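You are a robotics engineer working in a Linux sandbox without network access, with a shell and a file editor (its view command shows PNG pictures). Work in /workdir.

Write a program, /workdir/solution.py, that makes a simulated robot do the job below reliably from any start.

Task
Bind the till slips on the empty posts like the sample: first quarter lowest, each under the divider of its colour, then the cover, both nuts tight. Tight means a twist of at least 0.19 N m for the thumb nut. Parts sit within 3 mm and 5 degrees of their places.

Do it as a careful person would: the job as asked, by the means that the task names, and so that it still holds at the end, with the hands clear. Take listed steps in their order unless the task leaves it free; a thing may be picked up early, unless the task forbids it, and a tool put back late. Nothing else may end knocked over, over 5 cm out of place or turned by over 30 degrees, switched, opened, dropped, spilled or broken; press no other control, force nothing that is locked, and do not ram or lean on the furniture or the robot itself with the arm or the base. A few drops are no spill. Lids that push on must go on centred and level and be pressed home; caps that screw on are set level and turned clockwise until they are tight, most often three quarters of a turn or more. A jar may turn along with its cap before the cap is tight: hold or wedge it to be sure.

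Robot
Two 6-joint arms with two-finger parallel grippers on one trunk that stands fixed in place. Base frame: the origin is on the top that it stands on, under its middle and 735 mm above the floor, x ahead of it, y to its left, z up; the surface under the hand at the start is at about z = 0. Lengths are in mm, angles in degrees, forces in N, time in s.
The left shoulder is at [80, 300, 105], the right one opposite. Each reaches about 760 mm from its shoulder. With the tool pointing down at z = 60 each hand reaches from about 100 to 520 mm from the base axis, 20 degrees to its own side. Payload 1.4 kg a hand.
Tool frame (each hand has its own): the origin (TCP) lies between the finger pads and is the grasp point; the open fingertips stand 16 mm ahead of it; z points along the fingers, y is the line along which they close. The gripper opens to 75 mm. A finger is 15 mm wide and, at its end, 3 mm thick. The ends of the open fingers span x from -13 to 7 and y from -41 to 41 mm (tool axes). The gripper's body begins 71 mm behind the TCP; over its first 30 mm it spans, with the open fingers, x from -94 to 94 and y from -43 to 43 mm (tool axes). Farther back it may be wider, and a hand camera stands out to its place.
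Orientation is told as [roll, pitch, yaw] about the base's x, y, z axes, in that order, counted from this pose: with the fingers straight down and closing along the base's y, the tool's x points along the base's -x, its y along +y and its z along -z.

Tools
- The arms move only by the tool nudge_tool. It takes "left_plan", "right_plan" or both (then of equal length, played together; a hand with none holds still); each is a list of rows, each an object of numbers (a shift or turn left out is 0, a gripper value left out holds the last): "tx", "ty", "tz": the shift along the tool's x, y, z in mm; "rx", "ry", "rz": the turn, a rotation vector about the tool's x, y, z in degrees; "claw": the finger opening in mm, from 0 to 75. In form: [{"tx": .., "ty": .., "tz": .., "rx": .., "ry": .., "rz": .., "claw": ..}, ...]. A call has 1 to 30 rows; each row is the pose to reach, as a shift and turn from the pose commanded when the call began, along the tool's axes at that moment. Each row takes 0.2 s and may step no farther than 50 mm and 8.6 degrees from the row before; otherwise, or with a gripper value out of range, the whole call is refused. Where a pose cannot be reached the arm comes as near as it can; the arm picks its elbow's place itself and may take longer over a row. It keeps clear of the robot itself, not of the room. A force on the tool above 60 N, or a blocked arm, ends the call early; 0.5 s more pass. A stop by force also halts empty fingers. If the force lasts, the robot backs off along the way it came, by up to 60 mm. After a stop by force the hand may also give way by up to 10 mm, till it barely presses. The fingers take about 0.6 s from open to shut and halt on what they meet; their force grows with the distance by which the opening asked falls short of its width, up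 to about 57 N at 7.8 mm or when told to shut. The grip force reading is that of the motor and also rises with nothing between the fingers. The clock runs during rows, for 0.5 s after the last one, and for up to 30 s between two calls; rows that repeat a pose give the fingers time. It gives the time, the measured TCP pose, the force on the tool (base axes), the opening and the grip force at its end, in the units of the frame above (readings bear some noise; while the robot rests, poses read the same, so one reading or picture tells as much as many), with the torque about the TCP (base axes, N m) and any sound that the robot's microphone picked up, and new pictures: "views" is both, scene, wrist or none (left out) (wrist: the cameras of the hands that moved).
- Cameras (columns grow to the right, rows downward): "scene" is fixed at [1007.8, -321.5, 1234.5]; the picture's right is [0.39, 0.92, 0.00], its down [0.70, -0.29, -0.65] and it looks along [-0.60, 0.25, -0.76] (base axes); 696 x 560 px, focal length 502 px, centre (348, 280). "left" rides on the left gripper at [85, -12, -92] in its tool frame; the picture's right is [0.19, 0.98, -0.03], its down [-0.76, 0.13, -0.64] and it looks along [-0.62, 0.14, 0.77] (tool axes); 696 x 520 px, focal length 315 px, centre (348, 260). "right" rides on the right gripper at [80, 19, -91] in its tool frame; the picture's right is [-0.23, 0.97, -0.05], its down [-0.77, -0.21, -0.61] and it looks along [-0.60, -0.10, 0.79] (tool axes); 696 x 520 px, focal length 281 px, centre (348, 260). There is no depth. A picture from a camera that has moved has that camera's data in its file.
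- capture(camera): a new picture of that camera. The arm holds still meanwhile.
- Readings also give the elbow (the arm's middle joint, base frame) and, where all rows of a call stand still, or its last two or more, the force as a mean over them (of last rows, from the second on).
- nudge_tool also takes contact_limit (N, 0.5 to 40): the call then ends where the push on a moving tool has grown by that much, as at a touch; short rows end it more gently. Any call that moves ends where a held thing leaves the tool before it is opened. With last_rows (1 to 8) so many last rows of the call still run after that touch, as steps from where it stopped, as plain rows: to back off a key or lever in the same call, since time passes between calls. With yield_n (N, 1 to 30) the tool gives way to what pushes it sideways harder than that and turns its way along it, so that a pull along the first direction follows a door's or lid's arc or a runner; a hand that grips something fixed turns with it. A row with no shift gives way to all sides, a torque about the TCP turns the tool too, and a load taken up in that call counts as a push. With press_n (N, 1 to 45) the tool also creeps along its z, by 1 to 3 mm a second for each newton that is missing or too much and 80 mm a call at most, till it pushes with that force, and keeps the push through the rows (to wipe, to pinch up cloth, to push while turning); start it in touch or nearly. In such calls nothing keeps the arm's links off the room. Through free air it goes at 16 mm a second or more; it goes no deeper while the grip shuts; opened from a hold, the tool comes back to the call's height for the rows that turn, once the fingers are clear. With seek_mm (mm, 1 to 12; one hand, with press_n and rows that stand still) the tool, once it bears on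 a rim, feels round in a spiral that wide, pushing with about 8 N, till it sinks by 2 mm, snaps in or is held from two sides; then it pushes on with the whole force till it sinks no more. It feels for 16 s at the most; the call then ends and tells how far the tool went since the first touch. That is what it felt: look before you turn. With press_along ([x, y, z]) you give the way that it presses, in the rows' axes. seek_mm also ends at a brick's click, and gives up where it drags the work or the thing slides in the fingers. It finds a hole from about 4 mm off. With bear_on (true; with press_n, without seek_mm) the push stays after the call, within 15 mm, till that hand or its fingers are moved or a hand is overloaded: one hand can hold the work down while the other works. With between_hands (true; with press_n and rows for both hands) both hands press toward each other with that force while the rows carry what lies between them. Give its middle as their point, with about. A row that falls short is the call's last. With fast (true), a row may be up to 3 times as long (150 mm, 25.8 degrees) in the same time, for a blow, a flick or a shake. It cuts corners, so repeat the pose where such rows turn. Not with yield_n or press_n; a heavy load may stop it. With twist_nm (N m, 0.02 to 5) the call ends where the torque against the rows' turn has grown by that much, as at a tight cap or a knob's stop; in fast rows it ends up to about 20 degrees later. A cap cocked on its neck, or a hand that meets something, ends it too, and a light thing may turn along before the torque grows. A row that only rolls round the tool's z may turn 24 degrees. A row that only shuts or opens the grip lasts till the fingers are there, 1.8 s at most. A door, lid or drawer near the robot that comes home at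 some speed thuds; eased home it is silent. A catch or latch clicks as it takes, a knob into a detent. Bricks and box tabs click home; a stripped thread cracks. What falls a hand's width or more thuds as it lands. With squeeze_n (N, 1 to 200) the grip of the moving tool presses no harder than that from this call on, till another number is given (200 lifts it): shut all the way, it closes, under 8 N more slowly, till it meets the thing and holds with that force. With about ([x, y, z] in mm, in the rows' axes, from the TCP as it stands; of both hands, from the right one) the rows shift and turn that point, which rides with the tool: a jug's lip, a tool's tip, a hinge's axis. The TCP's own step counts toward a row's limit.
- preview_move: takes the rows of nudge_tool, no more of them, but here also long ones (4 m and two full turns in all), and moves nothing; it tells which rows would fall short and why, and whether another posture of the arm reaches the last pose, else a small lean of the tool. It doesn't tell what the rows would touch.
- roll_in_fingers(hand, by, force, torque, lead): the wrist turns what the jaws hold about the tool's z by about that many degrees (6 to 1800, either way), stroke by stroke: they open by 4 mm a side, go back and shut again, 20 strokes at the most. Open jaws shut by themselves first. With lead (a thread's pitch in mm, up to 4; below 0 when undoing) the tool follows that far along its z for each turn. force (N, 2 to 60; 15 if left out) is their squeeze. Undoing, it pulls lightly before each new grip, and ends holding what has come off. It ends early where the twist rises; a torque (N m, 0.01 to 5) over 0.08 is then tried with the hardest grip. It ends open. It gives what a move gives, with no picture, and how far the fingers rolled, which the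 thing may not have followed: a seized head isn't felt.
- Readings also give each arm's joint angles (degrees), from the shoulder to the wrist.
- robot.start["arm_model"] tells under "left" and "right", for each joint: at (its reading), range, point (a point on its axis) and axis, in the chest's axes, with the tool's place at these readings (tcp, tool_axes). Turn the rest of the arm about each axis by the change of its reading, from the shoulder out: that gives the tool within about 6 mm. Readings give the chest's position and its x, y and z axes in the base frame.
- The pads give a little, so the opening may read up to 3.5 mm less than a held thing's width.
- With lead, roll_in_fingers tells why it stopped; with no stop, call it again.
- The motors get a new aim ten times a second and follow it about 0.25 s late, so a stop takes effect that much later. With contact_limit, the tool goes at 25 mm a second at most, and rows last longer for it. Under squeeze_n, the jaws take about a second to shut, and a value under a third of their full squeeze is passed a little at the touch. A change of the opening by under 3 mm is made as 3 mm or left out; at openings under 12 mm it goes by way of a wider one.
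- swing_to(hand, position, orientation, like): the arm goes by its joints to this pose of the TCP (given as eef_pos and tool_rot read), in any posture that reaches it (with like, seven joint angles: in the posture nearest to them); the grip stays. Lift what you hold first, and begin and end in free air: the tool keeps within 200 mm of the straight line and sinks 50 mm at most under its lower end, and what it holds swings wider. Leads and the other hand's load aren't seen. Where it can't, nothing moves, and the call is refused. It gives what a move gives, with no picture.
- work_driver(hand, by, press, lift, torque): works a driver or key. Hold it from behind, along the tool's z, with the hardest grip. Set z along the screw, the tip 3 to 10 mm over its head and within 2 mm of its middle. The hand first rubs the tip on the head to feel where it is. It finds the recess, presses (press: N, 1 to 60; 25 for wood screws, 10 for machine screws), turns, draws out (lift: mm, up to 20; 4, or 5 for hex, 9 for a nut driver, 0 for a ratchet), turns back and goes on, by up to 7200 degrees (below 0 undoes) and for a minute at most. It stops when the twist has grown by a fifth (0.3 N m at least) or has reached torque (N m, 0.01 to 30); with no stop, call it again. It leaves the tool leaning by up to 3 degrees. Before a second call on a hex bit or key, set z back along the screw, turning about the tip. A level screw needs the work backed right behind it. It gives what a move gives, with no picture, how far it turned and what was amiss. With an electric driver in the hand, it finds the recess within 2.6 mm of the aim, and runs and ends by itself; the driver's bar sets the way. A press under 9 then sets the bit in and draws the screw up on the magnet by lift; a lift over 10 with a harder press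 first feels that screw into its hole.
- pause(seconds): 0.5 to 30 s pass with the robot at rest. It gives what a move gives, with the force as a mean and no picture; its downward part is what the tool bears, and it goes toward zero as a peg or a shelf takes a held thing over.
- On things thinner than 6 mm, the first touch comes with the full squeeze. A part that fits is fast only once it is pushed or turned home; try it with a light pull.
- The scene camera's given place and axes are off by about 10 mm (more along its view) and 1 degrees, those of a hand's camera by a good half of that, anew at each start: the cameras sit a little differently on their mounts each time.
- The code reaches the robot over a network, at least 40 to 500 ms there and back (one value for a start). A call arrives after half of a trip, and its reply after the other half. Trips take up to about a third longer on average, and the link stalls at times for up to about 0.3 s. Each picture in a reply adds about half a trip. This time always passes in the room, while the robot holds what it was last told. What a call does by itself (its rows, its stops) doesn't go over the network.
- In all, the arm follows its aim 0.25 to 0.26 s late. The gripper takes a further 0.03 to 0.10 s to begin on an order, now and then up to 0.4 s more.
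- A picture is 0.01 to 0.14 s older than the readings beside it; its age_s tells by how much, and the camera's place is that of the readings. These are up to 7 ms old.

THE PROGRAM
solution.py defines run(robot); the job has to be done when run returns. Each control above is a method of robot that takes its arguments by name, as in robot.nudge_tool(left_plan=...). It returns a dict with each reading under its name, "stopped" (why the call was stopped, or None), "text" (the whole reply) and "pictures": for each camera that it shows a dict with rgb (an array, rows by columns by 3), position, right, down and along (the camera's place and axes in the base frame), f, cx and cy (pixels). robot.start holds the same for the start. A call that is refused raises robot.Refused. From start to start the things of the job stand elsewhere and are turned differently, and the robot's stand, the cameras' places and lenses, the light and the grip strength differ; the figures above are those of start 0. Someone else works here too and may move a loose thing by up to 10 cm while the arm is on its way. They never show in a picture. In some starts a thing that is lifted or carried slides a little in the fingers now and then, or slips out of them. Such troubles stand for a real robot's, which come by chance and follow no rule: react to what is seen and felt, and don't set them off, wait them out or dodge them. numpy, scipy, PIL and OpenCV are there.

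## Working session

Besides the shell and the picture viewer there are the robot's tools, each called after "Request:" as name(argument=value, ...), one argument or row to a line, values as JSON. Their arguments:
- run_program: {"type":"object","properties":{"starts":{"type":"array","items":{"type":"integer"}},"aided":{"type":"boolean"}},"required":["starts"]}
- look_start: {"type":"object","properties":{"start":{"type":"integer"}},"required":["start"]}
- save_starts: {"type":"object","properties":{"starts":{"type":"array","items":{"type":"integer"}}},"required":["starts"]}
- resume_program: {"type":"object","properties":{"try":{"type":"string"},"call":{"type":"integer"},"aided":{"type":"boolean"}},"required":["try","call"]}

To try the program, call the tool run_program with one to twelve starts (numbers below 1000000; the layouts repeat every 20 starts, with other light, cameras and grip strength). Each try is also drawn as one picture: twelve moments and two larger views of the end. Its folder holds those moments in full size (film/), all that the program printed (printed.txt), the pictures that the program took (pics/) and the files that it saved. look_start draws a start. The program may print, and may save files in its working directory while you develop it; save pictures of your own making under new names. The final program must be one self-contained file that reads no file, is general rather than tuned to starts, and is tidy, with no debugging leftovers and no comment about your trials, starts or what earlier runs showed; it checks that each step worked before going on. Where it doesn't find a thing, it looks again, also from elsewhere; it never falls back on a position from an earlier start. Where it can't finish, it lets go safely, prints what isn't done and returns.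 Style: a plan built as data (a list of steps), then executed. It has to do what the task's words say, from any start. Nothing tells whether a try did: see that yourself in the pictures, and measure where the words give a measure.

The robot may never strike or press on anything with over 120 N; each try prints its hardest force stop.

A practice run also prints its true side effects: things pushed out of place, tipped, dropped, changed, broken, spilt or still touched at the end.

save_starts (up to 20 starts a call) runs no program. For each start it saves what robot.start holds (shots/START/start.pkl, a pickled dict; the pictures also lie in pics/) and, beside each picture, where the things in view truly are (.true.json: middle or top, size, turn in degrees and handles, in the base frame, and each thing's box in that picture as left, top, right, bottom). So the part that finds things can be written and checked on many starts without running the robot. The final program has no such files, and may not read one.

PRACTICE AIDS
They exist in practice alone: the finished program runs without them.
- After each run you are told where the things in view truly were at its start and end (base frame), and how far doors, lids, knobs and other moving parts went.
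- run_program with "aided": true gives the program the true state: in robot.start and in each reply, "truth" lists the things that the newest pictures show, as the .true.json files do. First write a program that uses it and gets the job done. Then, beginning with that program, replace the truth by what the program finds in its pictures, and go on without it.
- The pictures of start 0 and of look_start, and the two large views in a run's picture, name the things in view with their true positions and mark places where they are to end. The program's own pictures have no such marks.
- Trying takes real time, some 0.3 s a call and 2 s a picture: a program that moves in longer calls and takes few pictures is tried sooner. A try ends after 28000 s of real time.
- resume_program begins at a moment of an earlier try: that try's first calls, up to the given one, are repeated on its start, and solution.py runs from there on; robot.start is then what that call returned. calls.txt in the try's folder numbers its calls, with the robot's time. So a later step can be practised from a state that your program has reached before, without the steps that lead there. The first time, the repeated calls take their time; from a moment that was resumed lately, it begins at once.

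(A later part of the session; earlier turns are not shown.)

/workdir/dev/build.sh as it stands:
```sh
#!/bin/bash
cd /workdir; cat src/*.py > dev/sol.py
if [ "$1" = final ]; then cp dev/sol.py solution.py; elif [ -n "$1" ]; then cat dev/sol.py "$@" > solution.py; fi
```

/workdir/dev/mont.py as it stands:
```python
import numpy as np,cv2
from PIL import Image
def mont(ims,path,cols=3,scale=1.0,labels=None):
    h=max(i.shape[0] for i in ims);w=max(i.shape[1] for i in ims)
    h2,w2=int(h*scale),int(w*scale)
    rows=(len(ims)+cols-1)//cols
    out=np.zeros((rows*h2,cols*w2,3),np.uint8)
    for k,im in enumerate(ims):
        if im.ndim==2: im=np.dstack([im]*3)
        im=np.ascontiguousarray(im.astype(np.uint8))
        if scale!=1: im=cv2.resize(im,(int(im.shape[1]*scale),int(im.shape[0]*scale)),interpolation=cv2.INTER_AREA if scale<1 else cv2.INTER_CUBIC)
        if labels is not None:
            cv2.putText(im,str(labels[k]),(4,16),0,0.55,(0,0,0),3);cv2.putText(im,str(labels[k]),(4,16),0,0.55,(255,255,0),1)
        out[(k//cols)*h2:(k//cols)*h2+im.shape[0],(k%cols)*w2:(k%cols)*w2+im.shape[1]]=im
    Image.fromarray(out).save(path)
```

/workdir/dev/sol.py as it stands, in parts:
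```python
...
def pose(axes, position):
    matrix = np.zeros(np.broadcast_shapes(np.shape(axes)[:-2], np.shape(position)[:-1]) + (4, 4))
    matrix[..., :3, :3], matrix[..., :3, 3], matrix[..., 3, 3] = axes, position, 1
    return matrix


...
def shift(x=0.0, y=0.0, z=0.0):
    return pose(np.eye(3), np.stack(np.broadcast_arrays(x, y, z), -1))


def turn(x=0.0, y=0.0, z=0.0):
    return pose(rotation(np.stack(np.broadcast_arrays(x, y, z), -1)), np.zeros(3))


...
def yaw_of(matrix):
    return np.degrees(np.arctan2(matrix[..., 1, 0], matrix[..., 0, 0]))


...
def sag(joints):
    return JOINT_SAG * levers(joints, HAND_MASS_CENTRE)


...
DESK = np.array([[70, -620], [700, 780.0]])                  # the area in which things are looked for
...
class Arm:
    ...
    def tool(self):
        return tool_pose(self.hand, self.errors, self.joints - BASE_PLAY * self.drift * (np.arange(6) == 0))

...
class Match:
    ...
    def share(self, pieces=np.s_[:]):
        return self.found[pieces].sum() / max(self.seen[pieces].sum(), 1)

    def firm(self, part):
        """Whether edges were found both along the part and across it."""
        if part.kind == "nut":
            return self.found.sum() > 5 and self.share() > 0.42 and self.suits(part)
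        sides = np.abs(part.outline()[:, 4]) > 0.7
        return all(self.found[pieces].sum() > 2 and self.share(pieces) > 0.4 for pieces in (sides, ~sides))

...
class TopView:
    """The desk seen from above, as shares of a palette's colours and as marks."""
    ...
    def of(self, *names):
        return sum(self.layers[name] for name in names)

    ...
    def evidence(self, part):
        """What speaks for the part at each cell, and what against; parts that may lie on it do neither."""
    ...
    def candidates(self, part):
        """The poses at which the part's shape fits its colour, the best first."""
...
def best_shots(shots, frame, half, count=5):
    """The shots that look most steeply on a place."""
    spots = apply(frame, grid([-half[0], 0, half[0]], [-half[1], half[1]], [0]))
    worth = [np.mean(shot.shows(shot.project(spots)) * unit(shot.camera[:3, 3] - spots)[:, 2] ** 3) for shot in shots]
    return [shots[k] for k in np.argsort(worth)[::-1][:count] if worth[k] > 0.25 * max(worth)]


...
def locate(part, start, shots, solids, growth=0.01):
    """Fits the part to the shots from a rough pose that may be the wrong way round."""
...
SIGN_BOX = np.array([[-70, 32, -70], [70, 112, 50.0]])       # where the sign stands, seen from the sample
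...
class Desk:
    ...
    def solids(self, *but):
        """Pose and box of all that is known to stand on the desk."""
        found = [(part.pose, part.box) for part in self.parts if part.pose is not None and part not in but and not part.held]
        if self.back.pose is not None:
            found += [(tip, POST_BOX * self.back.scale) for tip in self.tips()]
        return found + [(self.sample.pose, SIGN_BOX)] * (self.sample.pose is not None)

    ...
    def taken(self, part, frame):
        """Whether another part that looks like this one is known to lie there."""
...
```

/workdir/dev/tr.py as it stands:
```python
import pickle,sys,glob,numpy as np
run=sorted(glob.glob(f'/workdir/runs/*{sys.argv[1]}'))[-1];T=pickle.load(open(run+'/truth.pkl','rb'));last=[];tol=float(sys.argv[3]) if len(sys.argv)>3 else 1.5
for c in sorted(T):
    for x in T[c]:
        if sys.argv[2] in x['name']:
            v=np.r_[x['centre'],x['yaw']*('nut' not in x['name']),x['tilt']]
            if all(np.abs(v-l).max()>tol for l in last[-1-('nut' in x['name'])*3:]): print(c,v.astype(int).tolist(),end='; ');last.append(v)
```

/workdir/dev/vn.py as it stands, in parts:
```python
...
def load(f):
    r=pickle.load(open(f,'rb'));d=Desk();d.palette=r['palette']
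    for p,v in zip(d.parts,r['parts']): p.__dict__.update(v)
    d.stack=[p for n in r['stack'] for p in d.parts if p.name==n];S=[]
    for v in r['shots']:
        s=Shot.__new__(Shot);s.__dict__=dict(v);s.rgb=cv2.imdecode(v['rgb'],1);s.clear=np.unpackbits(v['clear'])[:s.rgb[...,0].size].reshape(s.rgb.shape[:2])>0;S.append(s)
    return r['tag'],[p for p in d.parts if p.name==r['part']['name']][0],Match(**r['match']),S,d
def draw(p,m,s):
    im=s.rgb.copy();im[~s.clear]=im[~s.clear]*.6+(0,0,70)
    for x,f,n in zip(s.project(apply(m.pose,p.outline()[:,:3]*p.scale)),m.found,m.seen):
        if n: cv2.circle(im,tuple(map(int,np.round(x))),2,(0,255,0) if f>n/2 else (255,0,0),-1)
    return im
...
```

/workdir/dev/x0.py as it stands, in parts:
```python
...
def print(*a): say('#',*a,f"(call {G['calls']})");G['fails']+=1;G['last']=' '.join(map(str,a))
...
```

```bash
cd /workdir && for s in 101 104; do echo == $s; grep -E "stroke 14" runs/025_start$s/log.txt | awk '{printf "%s:%s ", $4, $8} END{print ""}'; done; grep -h -A3 -B3 "call 400" runs/025_start101/log.txt | cut -c1-200 | head -20; sed -n '/call 400/,/call 452/p' runs/025_start101/log.txt | cut -c1-160; cat dev/vn.py
```

```text
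== 101
152:0.09] 153:0.07] 152:0.08] 153:0.03] 152:0.06] 153:0.08] 153:0.1] 152:0.06] 153:0.09] 153:0.09] 153:0.07] 55:-0.03] 152:0.1] 152:0.07] 153:0.03] 152:0.07] 153:0.09] 152:0.07] 153:0.1] 152:0.04] 153:0.08] 153:0.08] 153:0.06] 88:-0.11] 
== 104
152:0.06] 152:0.02] 154:0.02] 153:0.06] 153:0.07] 153:0.06] 152:-0.03] 153:0.08] 153:0.21] 65:-0.08] 153:0.07] 153:0.08] 153:0.11] 153:0.08] 152:0.05] 153:0.09] 153:0.1] 153:0.07] 153:0.06] 88:-0.06] 
    stroke 14.0 0.15 153 False [-0.22, -0.11, 0.09] [1.3, -1.0, 12.5] [-0.0  0.5  7.1] 20.3 call 382
    stroke 14.0 0.15 153 False [-0.11, 0.11, 0.09] [0.6, 0.7, 12.3] [-0.4 -0.2  7.8] 20.3 call 388
    stroke 14.0 0.15 153 False [-0.04, 0.08, 0.07] [1.8, -0.3, 11.4] [-0.6  0.1  7.0] 19.9 call 394
    stroke 14.0 0.15 55 True [-0.03, 0.07, -0.03] [2.1, -0.8, -0.5] [ 0.4 -0.1  9.6] 19.9 call 400
 64 confirm cover [ 0.3  0.0 -1.0 -0.0 -0.0  2.2] sh 0.65 0.32 n 100 dt 0.26 NO
 65 found cover [-0.8  1.3 -0.0 -1.0 -0.1  2.3] sh 0.52 0.96 n 209 dt 0.23 
 66 confirm cover [ 0.4 -1.1 -0.3 -0.0 -0.0 -0.2] sh 0.79 0.31 n 102 dt 0.26 NO
    stroke 14.0 0.15 55 True [-0.03, 0.07, -0.03] [2.1, -0.8, -0.5] [ 0.4 -0.1  9.6] 19.9 call 400
 64 confirm cover [ 0.3  0.0 -1.0 -0.0 -0.0  2.2] sh 0.65 0.32 n 100 dt 0.26 NO
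 65 found cover [-0.8  1.3 -0.0 -1.0 -0.1  2.3] sh 0.52 0.96 n 209 dt 0.23 
 66 confirm cover [ 0.4 -1.1 -0.3 -0.0 -0.0 -0.2] sh 0.79 0.31 n 102 dt 0.26 NO
 67 found cover [-0.2 -0.4  0.2  0.1 -0.5 -0.2] sh 0.52 0.91 n 211 dt 0.23 
 68 confirm cover [-0.0 -0.7  0.1  0.0 -0.0  0.1] sh 0.78 0.28 n 99 dt 0.26 NO
 69 found cover [ 0.0  0.1 -0.0  0.2 -0.6  0.0] sh 0.56 0.93 n 209 dt 0.22 
 70 gap first nut [ 0.7 -0.1  1.8 -0.0 -0.0  0.0] sh 0.47 0.67 n 56 dt 0.41 
## tighten the first nut call 452
import pickle,sys,glob
sys.path.insert(0,'/workdir/dev')
import sol
from sol import *
from mont import mont
sol.note=lambda *a:None
np.set_printoptions(precision=1,suppress=True,linewidth=200,floatmode='fixed')
def load(f):
    r=pickle.load(open(f,'rb'));d=Desk();d.palette=r['palette']
    for p,v in zip(d.parts,r['parts']): p.__dict__.update(v)
    d.stack=[p for n in r['stack'] for p in d.parts if p.name==n];S=[]
    for v in r['shots']:
        s=Shot.__new__(Shot);s.__dict__=dict(v);s.rgb=cv2.imdecode(v['rgb'],1);s.clear=np.unpackbits(v['clear'])[:s.rgb[...,0].size].reshape(s.rgb.shape[:2])>0;S.append(s)
    return r['tag'],[p for p in d.parts if p.name==r['part']['name']][0],Match(**r['match']),S,d
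def draw(p,m,s):
    im=s.rgb.copy();im[~s.clear]=im[~s.clear]*.6+(0,0,70)
    for x,f,n in zip(s.project(apply(m.pose,p.outline()[:,:3]*p.scale)),m.found,m.seen):
        if n: cv2.circle(im,tuple(map(int,np.round(x))),2,(0,255,0) if f>n/2 else (255,0,0),-1)
    return im
if __name__=='__main__':
    ims=[];L=[]
    for a in sys.argv[1:]:
        if not a.isdigit(): run=sorted(glob.glob(f'/workdir/runs/*{a}'))[-1];continue
        t,p,m,S,d=load(f'{run}/n{int(a):03d}.pkl');ims+=[draw(p,m,s) for s in S[-2:]];L+=[f"{run[-8:]} {a} {t} {p.name}"]*len(S[-2:])
    mont(ims,'/workdir/v/a.png',2 if len(ims)<5 else 3,.9 if len(ims)<5 else .65,L)
```

```bash
cd /workdir && dev/build.sh && grep -E "NO$" runs/025*/log.txt | cut -c9-150 && python dev/vn.py 025_start101 64 025_start108 $(grep -E "confirm yellow bundle.*NO$" runs/025_start108/log.txt | head -2 | awk '{print $1}')
```

```text
_start101/log.txt: 64 confirm cover [ 0.3  0.0 -1.0 -0.0 -0.0  2.2] sh 0.65 0.32 n 100 dt 0.26 NO
_start101/log.txt: 66 confirm cover [ 0.4 -1.1 -0.3 -0.0 -0.0 -0.2] sh 0.79 0.31 n 102 dt 0.26 NO
_start101/log.txt: 68 confirm cover [-0.0 -0.7  0.1  0.0 -0.0  0.1] sh 0.78 0.28 n 99 dt 0.26 NO
_start107/log.txt: 42 confirm blue divider [ 0.7  0.1  0.0  0.0  0.0 -0.1] sh 0.82 0.50 n 37 dt 0.09 NO
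_start108/log.txt:  5 confirm yellow bundle [-4.1  0.9  1.0  0.2  0.9 -0.4] sh 0.38 0.26 n 63 dt 0.04 NO
_start108/log.txt:  7 confirm yellow bundle [-1.7  0.6  1.6  0.3  0.4 -0.3] sh 0.38 0.17 n 63 dt 0.04 NO
_start108/log.txt:  9 confirm yellow bundle [-2.1  0.9  1.1  0.1  0.3 -0.2] sh 0.38 0.21 n 64 dt 0.03 NO
_start108/log.txt: 11 confirm yellow bundle [-2.4  0.8  0.9  0.0  0.2 -0.1] sh 0.38 0.30 n 63 dt 0.05 NO
_start108/log.txt: 13 confirm yellow bundle [-3.1  1.0  1.6  0.1  0.4 -0.3] sh 0.40 0.26 n 63 dt 0.04 NO
_start108/log.txt: 15 confirm yellow bundle [-2.6  0.8  0.5  0.0  0.2 -0.2] sh 0.38 0.22 n 63 dt 0.04 NO
```

View /workdir/v/a.png

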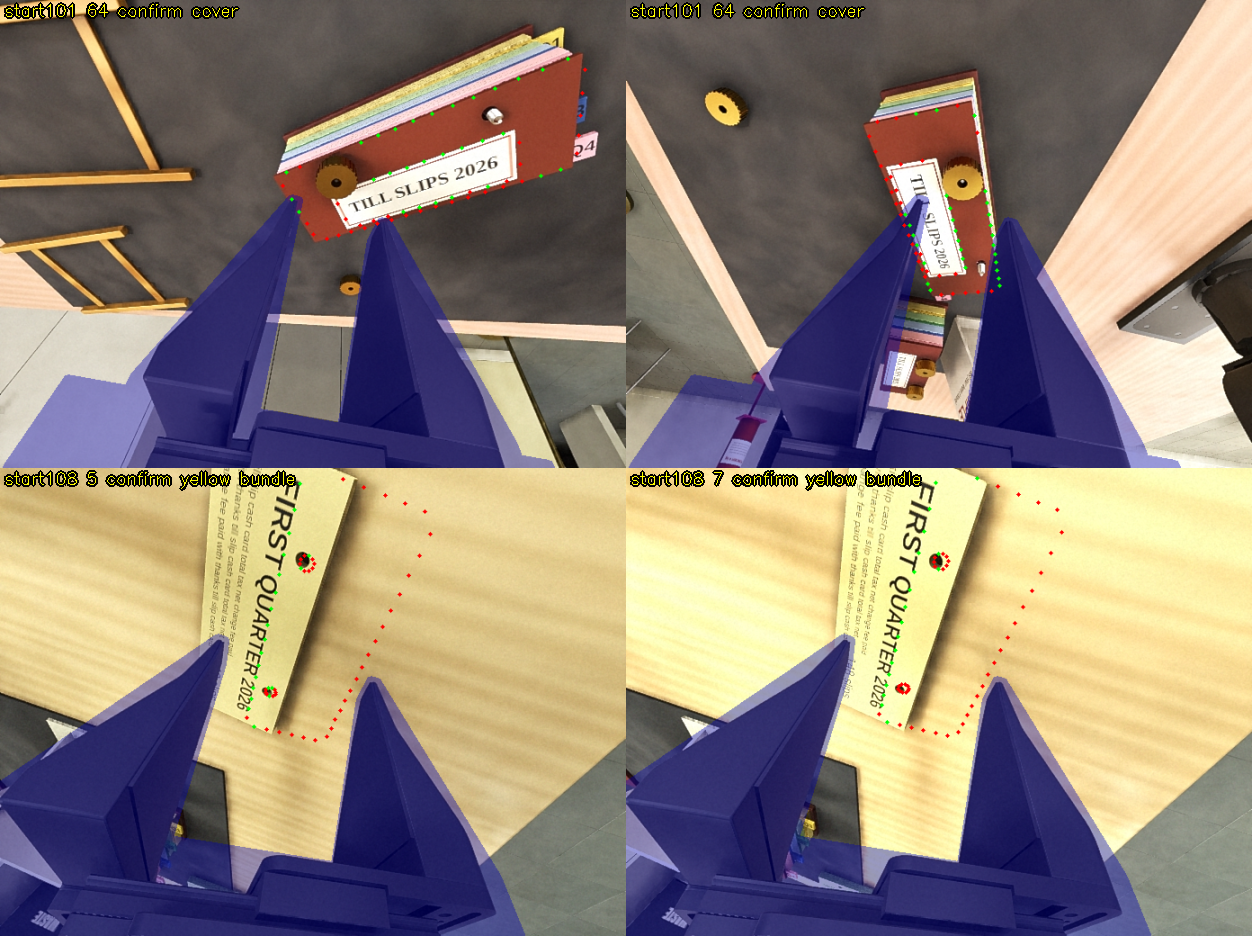

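```bash
cd /workdir; grep -E " found " runs/02[45]*/log.txt | cut -c6-150; cat > dev/t19.py <<'E'
import sys;sys.path.insert(0,'/workdir/dev')
from vn import *
t,p,m,S,d=load('/workdir/runs/025_start108/n004.pkl')
print(t,p.name,m.pose[:3,3],yaw_of(m.pose),m.score,len(S))
col=TopView(S,d.palette,DESK,9,[(d.sample.pose,b) for b in (d.sample.box,SIGN_BOX)])
own,ag=col.evidence(p)
for st in islice((s for s in col.candidates(p) if not d.taken(p,s)),4):
    mm=locate(p,st,S,d.solids(p));print('cand',st[:3,3],yaw_of(st),'->',mm.pose[:3,3],yaw_of(mm.pose).round(),round(mm.score,2),mm.share())
f=m.pose@shift(y=36*p.scale)@turn(z=180);mm=locate(p,f,S,d.solids(p));print('flip',mm.pose[:3,3],yaw_of(mm.pose).round(),round(mm.score,2),mm.share(),mm.firm(p))
V=best_shots(S,mm.pose,p.size/2)
g=lambda x:np.uint8(np.clip(np.dstack([x]*3)*255,0,255))
mont([draw(p,mm,s) for s in V[:3]]+[cv2.resize(g(x),(696,520)) for x in (own,col.of('print'),col.of('holes'))],'/workdir/v/a.png',3,.65,['']*6)
E
python dev/t19.py
```

```text
024_start101/log.txt: 65 found cover [ -6.3  -8.7  -0.5  -0.9  -0.6 -13.6] sh 0.50 0.89 n 211 dt 0.19 
024_start101/log.txt: 68 found cover [-73.4  77.7  -0.9   0.1   0.6 161.7] sh 0.48 0.96 n 280 dt 0.23 
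024_start101/log.txt: 71 found cover [ -85.3  -13.2    0.1   -0.5    1.2 -154.6] sh 0.54 0.97 n 200 dt 0.23 
025_start101/log.txt: 65 found cover [-0.8  1.3 -0.0 -1.0 -0.1  2.3] sh 0.52 0.96 n 209 dt 0.23 
025_start101/log.txt: 67 found cover [-0.2 -0.4  0.2  0.1 -0.5 -0.2] sh 0.52 0.91 n 211 dt 0.23 
025_start101/log.txt: 69 found cover [ 0.0  0.1 -0.0  0.2 -0.6  0.0] sh 0.56 0.93 n 209 dt 0.22 
025_start102/log.txt: 20 found green divider [ -1.3 -12.2 -89.7  -7.3  -0.7   0.6] sh 0.74 0.85 n 250 dt 0.11 
025_start103/log.txt: 38 found pink bundle [ -3.7 -34.4  -1.1   3.8  -1.1  -7.1] sh 0.97 1.00 n 186 dt 0.05 
025_start106/log.txt:  2 found green divider [-11.5  28.1 -91.8   0.4   0.7   4.1] sh 0.93 0.99 n 283 dt 0.03 
025_start107/log.txt: 49 found blue divider [ 2.4  0.3 -0.5 -0.5  0.8 -0.2] sh 0.97 1.00 n 51 dt 0.09 
025_start108/log.txt:  4 found yellow bundle [  -1.0   34.5 -110.6    1.3   23.6  178.4] sh 0.47 0.49 n 164 dt 0.01 
025_start108/log.txt:  6 found yellow bundle [-0.1  0.3 -0.2  1.0  0.4  0.0] sh 0.48 0.58 n 161 dt 0.04 
025_start108/log.txt:  8 found yellow bundle [-0.1 -0.3 -0.1 -0.5 -0.0 -0.0] sh 0.49 0.51 n 163 dt 0.00 
025_start108/log.txt: 10 found yellow bundle [-0.1  0.2  0.4 -0.3  0.1 -0.0] sh 0.47 0.55 n 164 dt 0.00 
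025_start108/log.txt: 12 found yellow bundle [ 0.4 -0.2 -0.6  0.4 -0.2  0.1] sh 0.48 0.52 n 161 dt 0.01 
025_start108/log.txt: 14 found yellow bundle [-0.4  0.4  1.0 -0.7  0.2 -0.1] sh 0.48 0.58 n 166 dt 0.01 
025_start108/log.txt: 16 found yellow bundle [ -1.2  35.8  -3.0   0.6  24.2 178.2] sh 0.98 1.00 n 174 dt 0.03 
025_start108/log.txt: 33 found green bundle [  4.9 -46.4  -4.4   0.2  -0.3  17.2] sh 0.96 1.00 n 233 dt 0.00 
025_start108/log.txt: 34 found green bundle [-0.0  0.4  0.0 -0.0  0.2 -0.2] sh 0.93 0.90 n 246 dt 0.00 
025_start108/log.txt: 35 found green bundle [ 0.4 -0.1 -0.6 -0.0 -0.2  0.4] sh 0.92 0.92 n 241 dt 0.01 
025_start108/log.txt: 36 found green bundle [-0.1  0.7 -0.1  0.1 -0.1  0.1] sh 0.93 0.91 n 252 dt 0.00 
025_start108/log.txt: 37 found green bundle [ 2.1 41.6 -0.6  0.1  0.2 -2.1] sh 0.94 0.85 n 197 dt 0.00 
025_start108/log.txt: 38 found green bundle [ 3.7 38.8  0.4 -0.1  0.4 -5.0] sh 0.93 1.00 n 193 dt 0.00 
025_start108/log.txt: 44 found green bundle [   1.9   -2.9 -116.5   -0.1   -0.1   -0.1] sh 0.99 1.00 n 161 dt 0.00 
found yellow bundle [168.6 654.6  -2.4] 165.10143250149676 0.1796875 4
cand [164.0 620.0   9.0] 165.0 -> [160.9 620.1   4.5] -15.0 0.96 0.9772727272727273
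cand [590.0 634.0   9.0] 85.0 -> [595.0 637.5   8.4] 83.0 0.04 0.359375
cand [232.0 602.0   9.0] 165.0 -> [234.3 600.7   3.4] -15.0 0.13 0.40444444444444444
cand [170.0 648.0   9.0] 165.0 -> [168.6 654.6  -2.4] 165.0 0.18 0.4817073170731707
flip [160.9 620.1   4.5] -15.0 0.96 0.9772727272727273 True
```

View /workdir/v/a.png

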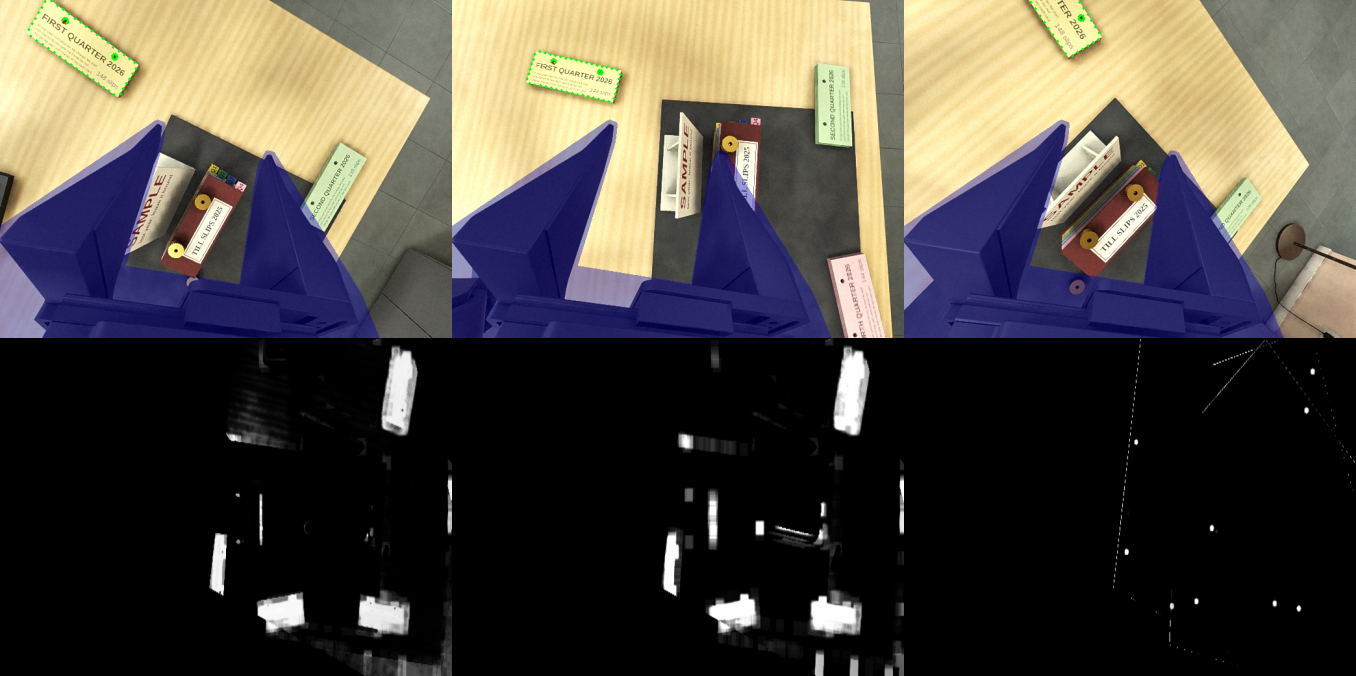

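```bash
cd /workdir && sed -n '/^## bind the green bundle/,$p' runs/025_start108/log.txt | cut -c1-260 | head -60; grep "green bundle \[" runs/025_start108/log.txt | head -1; python dev/tr.py 025_start108 "green slip bundle" 2>&1 | head
```

```text
## bind the green bundle call 226
    leg green bundle left off 0 lean 28 roll 0 last False cost 6.5 at [584.8 561.7   9.8] call 226
# bind the green bundle: the left arm did not get where it was sent (call 227)
    leg green bundle left off 0 lean 28 roll 0 last False cost 6.5 at [584.8 561.7   9.8] call 227
 31 confirm green bundle [ 6.1  7.2  4.7 -0.3 -0.1  0.9] sh 1.00 1.00 n 58 dt 0.06 
    leg green bundle left off -15 lean 28 roll 0 last False cost 5.8 at [578.7 569.1  14.2] call 230
 32 confirm green bundle [-0.7 -0.8  0.0  0.0 -0.0 -0.0] sh 1.00 1.00 n 64 dt 0.05 
    settle [-2.8 -2.5  2.9  0.5  0.0  0.3] True
    settle [ 0.4 -0.5  0.0 -0.0  0.3  0.0] False
    down short 1.7 at [ 1.1  2.3 -1.3] F [-8.1, -4.0, 1.5]
# bind the green bundle: the fingers did not close on the green bundle (call 241)
 33 found green bundle [  4.9 -46.4  -4.4   0.2  -0.3  17.2] sh 0.96 1.00 n 233 dt 0.00 
    settle [-3.6  0.5 -1.9 -0.0 -0.4 -0.1] False
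    settle [-0.2 -0.2  0.5  0.0 -0.0  0.1] False
    ! left 643.0 call 256 6 [-16.6  -1.3 -15.6   0.1   0.3   0.1] [-24.2  66.1  34.4  32.7  90.4   0.9] 0.0 stopped in row 3 (left hand): the force on the tool changed by as much as was asked; the commanded pose now lies on the row's line, as far along as the 
    shove short 22.8 at [-17.2   0.0 -14.9] F [-0.8, 0.6, 0.7]
 34 found green bundle [-0.0  0.4  0.0 -0.0  0.2 -0.2] sh 0.93 0.90 n 246 dt 0.00 
    settle [-3.7  0.3 -3.1  0.0 -0.2 -0.1] True
    settle [ 0.9 -0.0  0.2  0.1  0.1  0.1] False
    ! left 694.5 call 277 6 [-11.2  -1.0 -13.2   0.0   0.5   0.2] [-24.2  65.0  37.7  30.7  90.3   0.8] 0.0 stopped in row 4 (left hand): the force on the tool changed by as much as was asked; the commanded pose now lies on the row's line, as far along as the 
    shove short 17.1 at [-11.7  -0.4 -12.7] F [-2.2, -0.7, -0.4]
    ! left 697.8 call 278 12 [-9.8  0.1  1.7 -0.2 -2.1  0.0] [-25.8  48.6  72.9   9.5  89.3  -0.1] 0.0 
 35 found green bundle [ 0.4 -0.1 -0.6 -0.0 -0.2  0.4] sh 0.92 0.92 n 241 dt 0.01 
    settle [ 3.5  1.1  3.9 -0.2 -0.1 -0.1] True
    settle [-3.3 -0.8 -1.1  0.1 -0.0  0.1] False
    settle [3.8 0.2 0.9 0.0 0.4 0.1] False
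    ! left 750.7 call 301 6 [-20.7  -1.2 -19.1  -0.1  -0.3  -0.1] [-24.1  65.0  35.9  31.8  90.8   1.3] 0.0 stopped in row 2 (left hand): the force on the tool changed by as much as was asked; the commanded pose now lies on the row's line, as far along as the 
    shove short 28.2 at [-21.4   0.1 -18.4] F [-1.0, -1.0, -0.9]
    ! left 754.2 call 302 13 [-10.0  -0.3  -0.2   0.0  -1.5   0.1] [-25.8  48.6  72.3  10.7  89.4   0.0] 0.0 
 36 found green bundle [-0.1  0.7 -0.1  0.1 -0.1  0.1] sh 0.93 0.91 n 252 dt 0.00 
    settle [-4.2  1.4 -2.6  0.2 -0.4  0.1] True
    settle [ 0.5  0.7  1.0 -0.2  0.1 -0.0] False
    ! left 802.9 call 322 6 [-0.6 -0.5 -1.6 -0.2  0.5  0.1] [-24.2  65.6  40.4  27.5  90.9   1.1] 0.0 stopped in row 6 (left hand): the force on the tool changed by as much as was asked; the commanded pose now lies on the row's line, as far along as the tool g
    shove short 1.5 at [-0.7  0.5 -1.4] F [-0.9, -1.0, -0.1]
 37 found green bundle [ 2.1 41.6 -0.6  0.1  0.2 -2.1] sh 0.94 0.85 n 197 dt 0.00 
    settle [-0.5  1.1  1.1  0.0 -0.3 -0.3] True
    settle [ 2.2 -1.7  1.4  0.0  0.4 -0.0] False
    settle [-1.3  0.5 -1.3 -0.1 -0.3  0.0] False
    ! left 858.3 call 345 7 [-7.6  1.6 -5.8 -0.1 -0.9  0.0] [-25.9  58.2  49.6  31.4  88.2  -1.5] 0.0 
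    ! left 860.2 call 346 5 [-7.4  1.4 -5.7 -0.1 -0.9  0.0] [-25.8  58.3  50.4  30.6  88.2  -1.5] 0.0 
    shove short 5.2 at [-4.9  0.8 -2.6] F [2.2, 1.4, 1.2]
 38 found green bundle [ 3.7 38.8  0.4 -0.1  0.4 -5.0] sh 0.93 1.00 n 193 dt 0.00 
# bind the green bundle: the green bundle is not where it seems to be (call 359)
    leg green bundle left off 0 lean 21 roll 0 last False cost 4.6 at [544.6 560.1   9.7] call 359
 39 confirm green bundle [ 7.7  7.2  6.0 -0.4 -0.0  1.0] sh 1.00 1.00 n 60 dt 0.03 
    leg green bundle left off 0 lean 21 roll 0 last False cost 4.5 at [537.0 567.8  15.3] call 363
# bind the green bundle: the left arm did not get where it was sent (call 364)
    leg green bundle left off 0 lean 21 roll 0 last False cost 4.5 at [537.0 567.8  15.3] call 364
 40 confirm green bundle [-0.2  0.4  0.5 -0.2  0.0 -0.0] sh 1.00 1.00 n 64 dt 0.04 
    ! left 918.2 call 368 3 [-4.0  0.5  9.3  1.3 -0.1  0.4] [ -19.4   67.1   29.1   82.6  107.8 -105.0] 65.0 
    settle [ 0.4  3.6  3.2  0.3  0.1 -0.0] True
    settle [-2.5 -1.7  3.1  0.5 -0.2  0.3] False
    settle [ 1.3  1.2 -1.8 -0.4  0.2 -0.1] False
    down short -2.2 at [-0.7  1.2  2.1] F [3.6, 1.3, 0.1]
 41 held green bundle [-4.7 -1.3 -5.2  0.3  0.2  0.4] sh 0.87 0.83 n 55 dt 0.05 
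    put short 0.2 at [-0.6  0.4 -0.4] F [-0.3, 0.2, -0.1]
    leg green bundle left off 0 lean 0 roll 0 last True cost 0.5 at [159.2 603.8   4.9] call 382
 42 confirm green bundle [ 0.5  0.5  0.1  0.5 -0.1  0.1] sh 0.97 1.00 n 60 dt 0.01 
    settle [ 0.5 -1.0  0.9 -0.2  0.1 -0.1] False
    down short 0.2 at [ 0.1 -2.1 -0.2] F [-0.1, 1.4, 0.7]
    green bundle [584.8 561.7   9.8] 82.0 2.5 0.949
0 [576, 564, -2, 82, 3]; 238 [577, 564, -2, 83, 1]; 241 [596, 567, -2, 88, 3]; 242 [617, 570, -3, 100, 2]; 323 [575, 564, -2, 98, 3]; 347 [537, 562, -2, 94, 3]; 375 [530, 562, -2, 94, 3]; 376 [539, 558, 33, 94, 3]; 378 [199, 611, 116, -67, 15]; 379 [149, 604, 14, -15, 0]; 380 [150, 602, -6, -15, 0]; 392 [150, 601, 27, -15, 1]; 394 [150, 602, -6, -15, 0]; 
```

```bash
cd /workdir && cat > dev/t19.py <<'E'
import sys,json;sys.path.insert(0,'/workdir/dev')
from vn import *
R='/workdir/runs/025_start108/'
arms=pickle.load(open(R+'state226.pkl','rb'))[0];print(np.round(arms[0]['errors'],2).tolist())
for n in (31,32,39,40,41):
    t,p,m,S,d=load(R+f'n{n:03d}.pkl');s=S[0];print(n,t,s.joints,sag(s.joints),m.pose[:3,3],s.tool[:3,3])
st=pickle.load(open('/workdir/shots/8/start.pkl','rb'))
print([(j['range']) for j in st['arm_model']['left']['joints']] if 'joints' in st['arm_model']['left'] else st['arm_model']['left'])
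E
python dev/t19.py; grep -h "at its end" runs/02*/log.txt | cut -c1-420 | head -5; ls runs/025_start108/pics | grep -E "^(22|23)" | tr '\n' ' '; python dev/vn.py 025_start108 31 39 40 41
```

```text
[0.39, 0.27, 0.18, -2.58, 0.45, -0.79, -0.12, 9.28, 5.67, -0.13, -0.21, -0.07, -2.98, -0.3, 5.78, 0.13, -1.33, -0.0]
31 confirm [ -16.3   66.3   27.7   74.9  113.2 -116.0] [ 0.0  0.7  0.1  0.1 -0.2  0.0] [578.7 569.1  14.2] [585.8 556.2  61.6]
32 confirm [ -15.8   65.3   27.3   78.9  113.3 -114.5] [ 0.0  0.7  0.1  0.1 -0.2 -0.0] [579.4 568.3  14.3] [574.7 548.9  69.0]
39 confirm [ -18.7   66.0   23.7   85.5  107.6 -105.3] [ 0.0  0.7  0.1  0.1 -0.2  0.0] [537.0 567.8  15.3] [546.2 557.5  65.1]
40 confirm [ -19.5   67.7   21.5   87.4  107.7 -105.1] [ 0.0  0.7  0.1  0.0 -0.2 -0.0] [536.6 567.6  15.8] [539.7 563.5  59.1]
41 held [ -19.6   67.4   21.0   88.3  107.0 -105.1] [ 0.0  0.7  0.1  0.1 -0.2 -0.0] [538.7 563.3  51.1] [538.8 561.9  63.7]
{'at': [0.38, 25.76, 0.0, 76.59, 79.82, 89.82, 0.43], 'range': [[-148.0, 173.0], [-88.0, 118.0], [0.0, 0.0], [2.0, 175.0], [-88.0, 88.0], [2.0, 178.0], [-118.0, 118.0]], 'point': [[60.0, 300.0, -40.9], [80.0, 299.8, 0.0], [80.0, 299.8, 0.0], [194.7, 299.1, 237.8], [446.9, 297.4, 244.0], [483.5, 297.2, 168.6], [442.7, 297.3, 134.8]], 'axis': [[0.0, 0.0, -1.0], [0.0066, 1.0, 0.0], [0.0, 0.0, 0.0], [0.0066, 1.0, 0.0], [0.0066, 1.0, 0.0], [0.9993, -0.0066, -0.0378], [0.0378, 0.0029, 0.9993]], 'slides': [False, False, False, False, False, False, False], 'tcp': [393.8, 296.9, 5.6], 'tool_axes': [[-0.9993, -0.0009, 0.0378], [-0.001, 1.0, -0.0029], [-0.0378, -0.0029, -0.9993]]}
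    ! left 297.6 call 143 30 [ -14.8    0.5  -48.0  -23.2    1.2 -178.5] [ 22.2 -37.3 122.3  87.3  77.5 -67.0] 69.5 left hand out of reach, approached as far as the arm can: row 1 (row 1: joint 4 at its end (1 is at the shoulder); short by 5.0 mm and 0.0 degrees)
    ! left 317.5 call 156 6 [-20.9  13.2 -89.6  16.4   9.8 153.5] [ 20.1 -35.8 123.6  87.6  78.5 -43.3] 69.5 left hand out of reach, approached as far as the arm can: row 4 (row 4: joint 4 at its end (1 is at the shoulder); short by 22.0 mm and 0.0 degrees)
    ! left 335.6 call 168 7 [-21.0  22.9 -90.1  10.2  10.7 132.9] [ 17.6 -35.9 124.5  87.6  80.0 -25.4] 69.5 left hand out of reach, approached as far as the arm can: row 2 (row 2: joint 4 at its end (1 is at the shoulder); short by 10.0 mm and 0.0 degrees)
    ! left 352.7 call 180 7 [-18.4  26.2 -91.9  10.7   8.1 130.9] [ 19.7 -36.6 124.1  87.4  81.2 -20.6] 69.5 left hand out of reach, approached as far as the arm can: row 2 (row 2: joint 4 at its end (1 is at the shoulder); short by 14.0 mm and 0.0 degrees)
    ! left 370.2 call 192 7 [-17.7  27.1 -92.7  10.4   7.3 129.1] [ 20.3 -36.7 123.9  87.4  81.8 -18.3] 69.5 left hand out of reach, approached as far as the arm can: row 2 (row 2: joint 4 at its end (1 is at the shoulder); short by 17.0 mm and 0.0 degrees)
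222_left.json 222_left.png 232_left.json 232_left.png 
```

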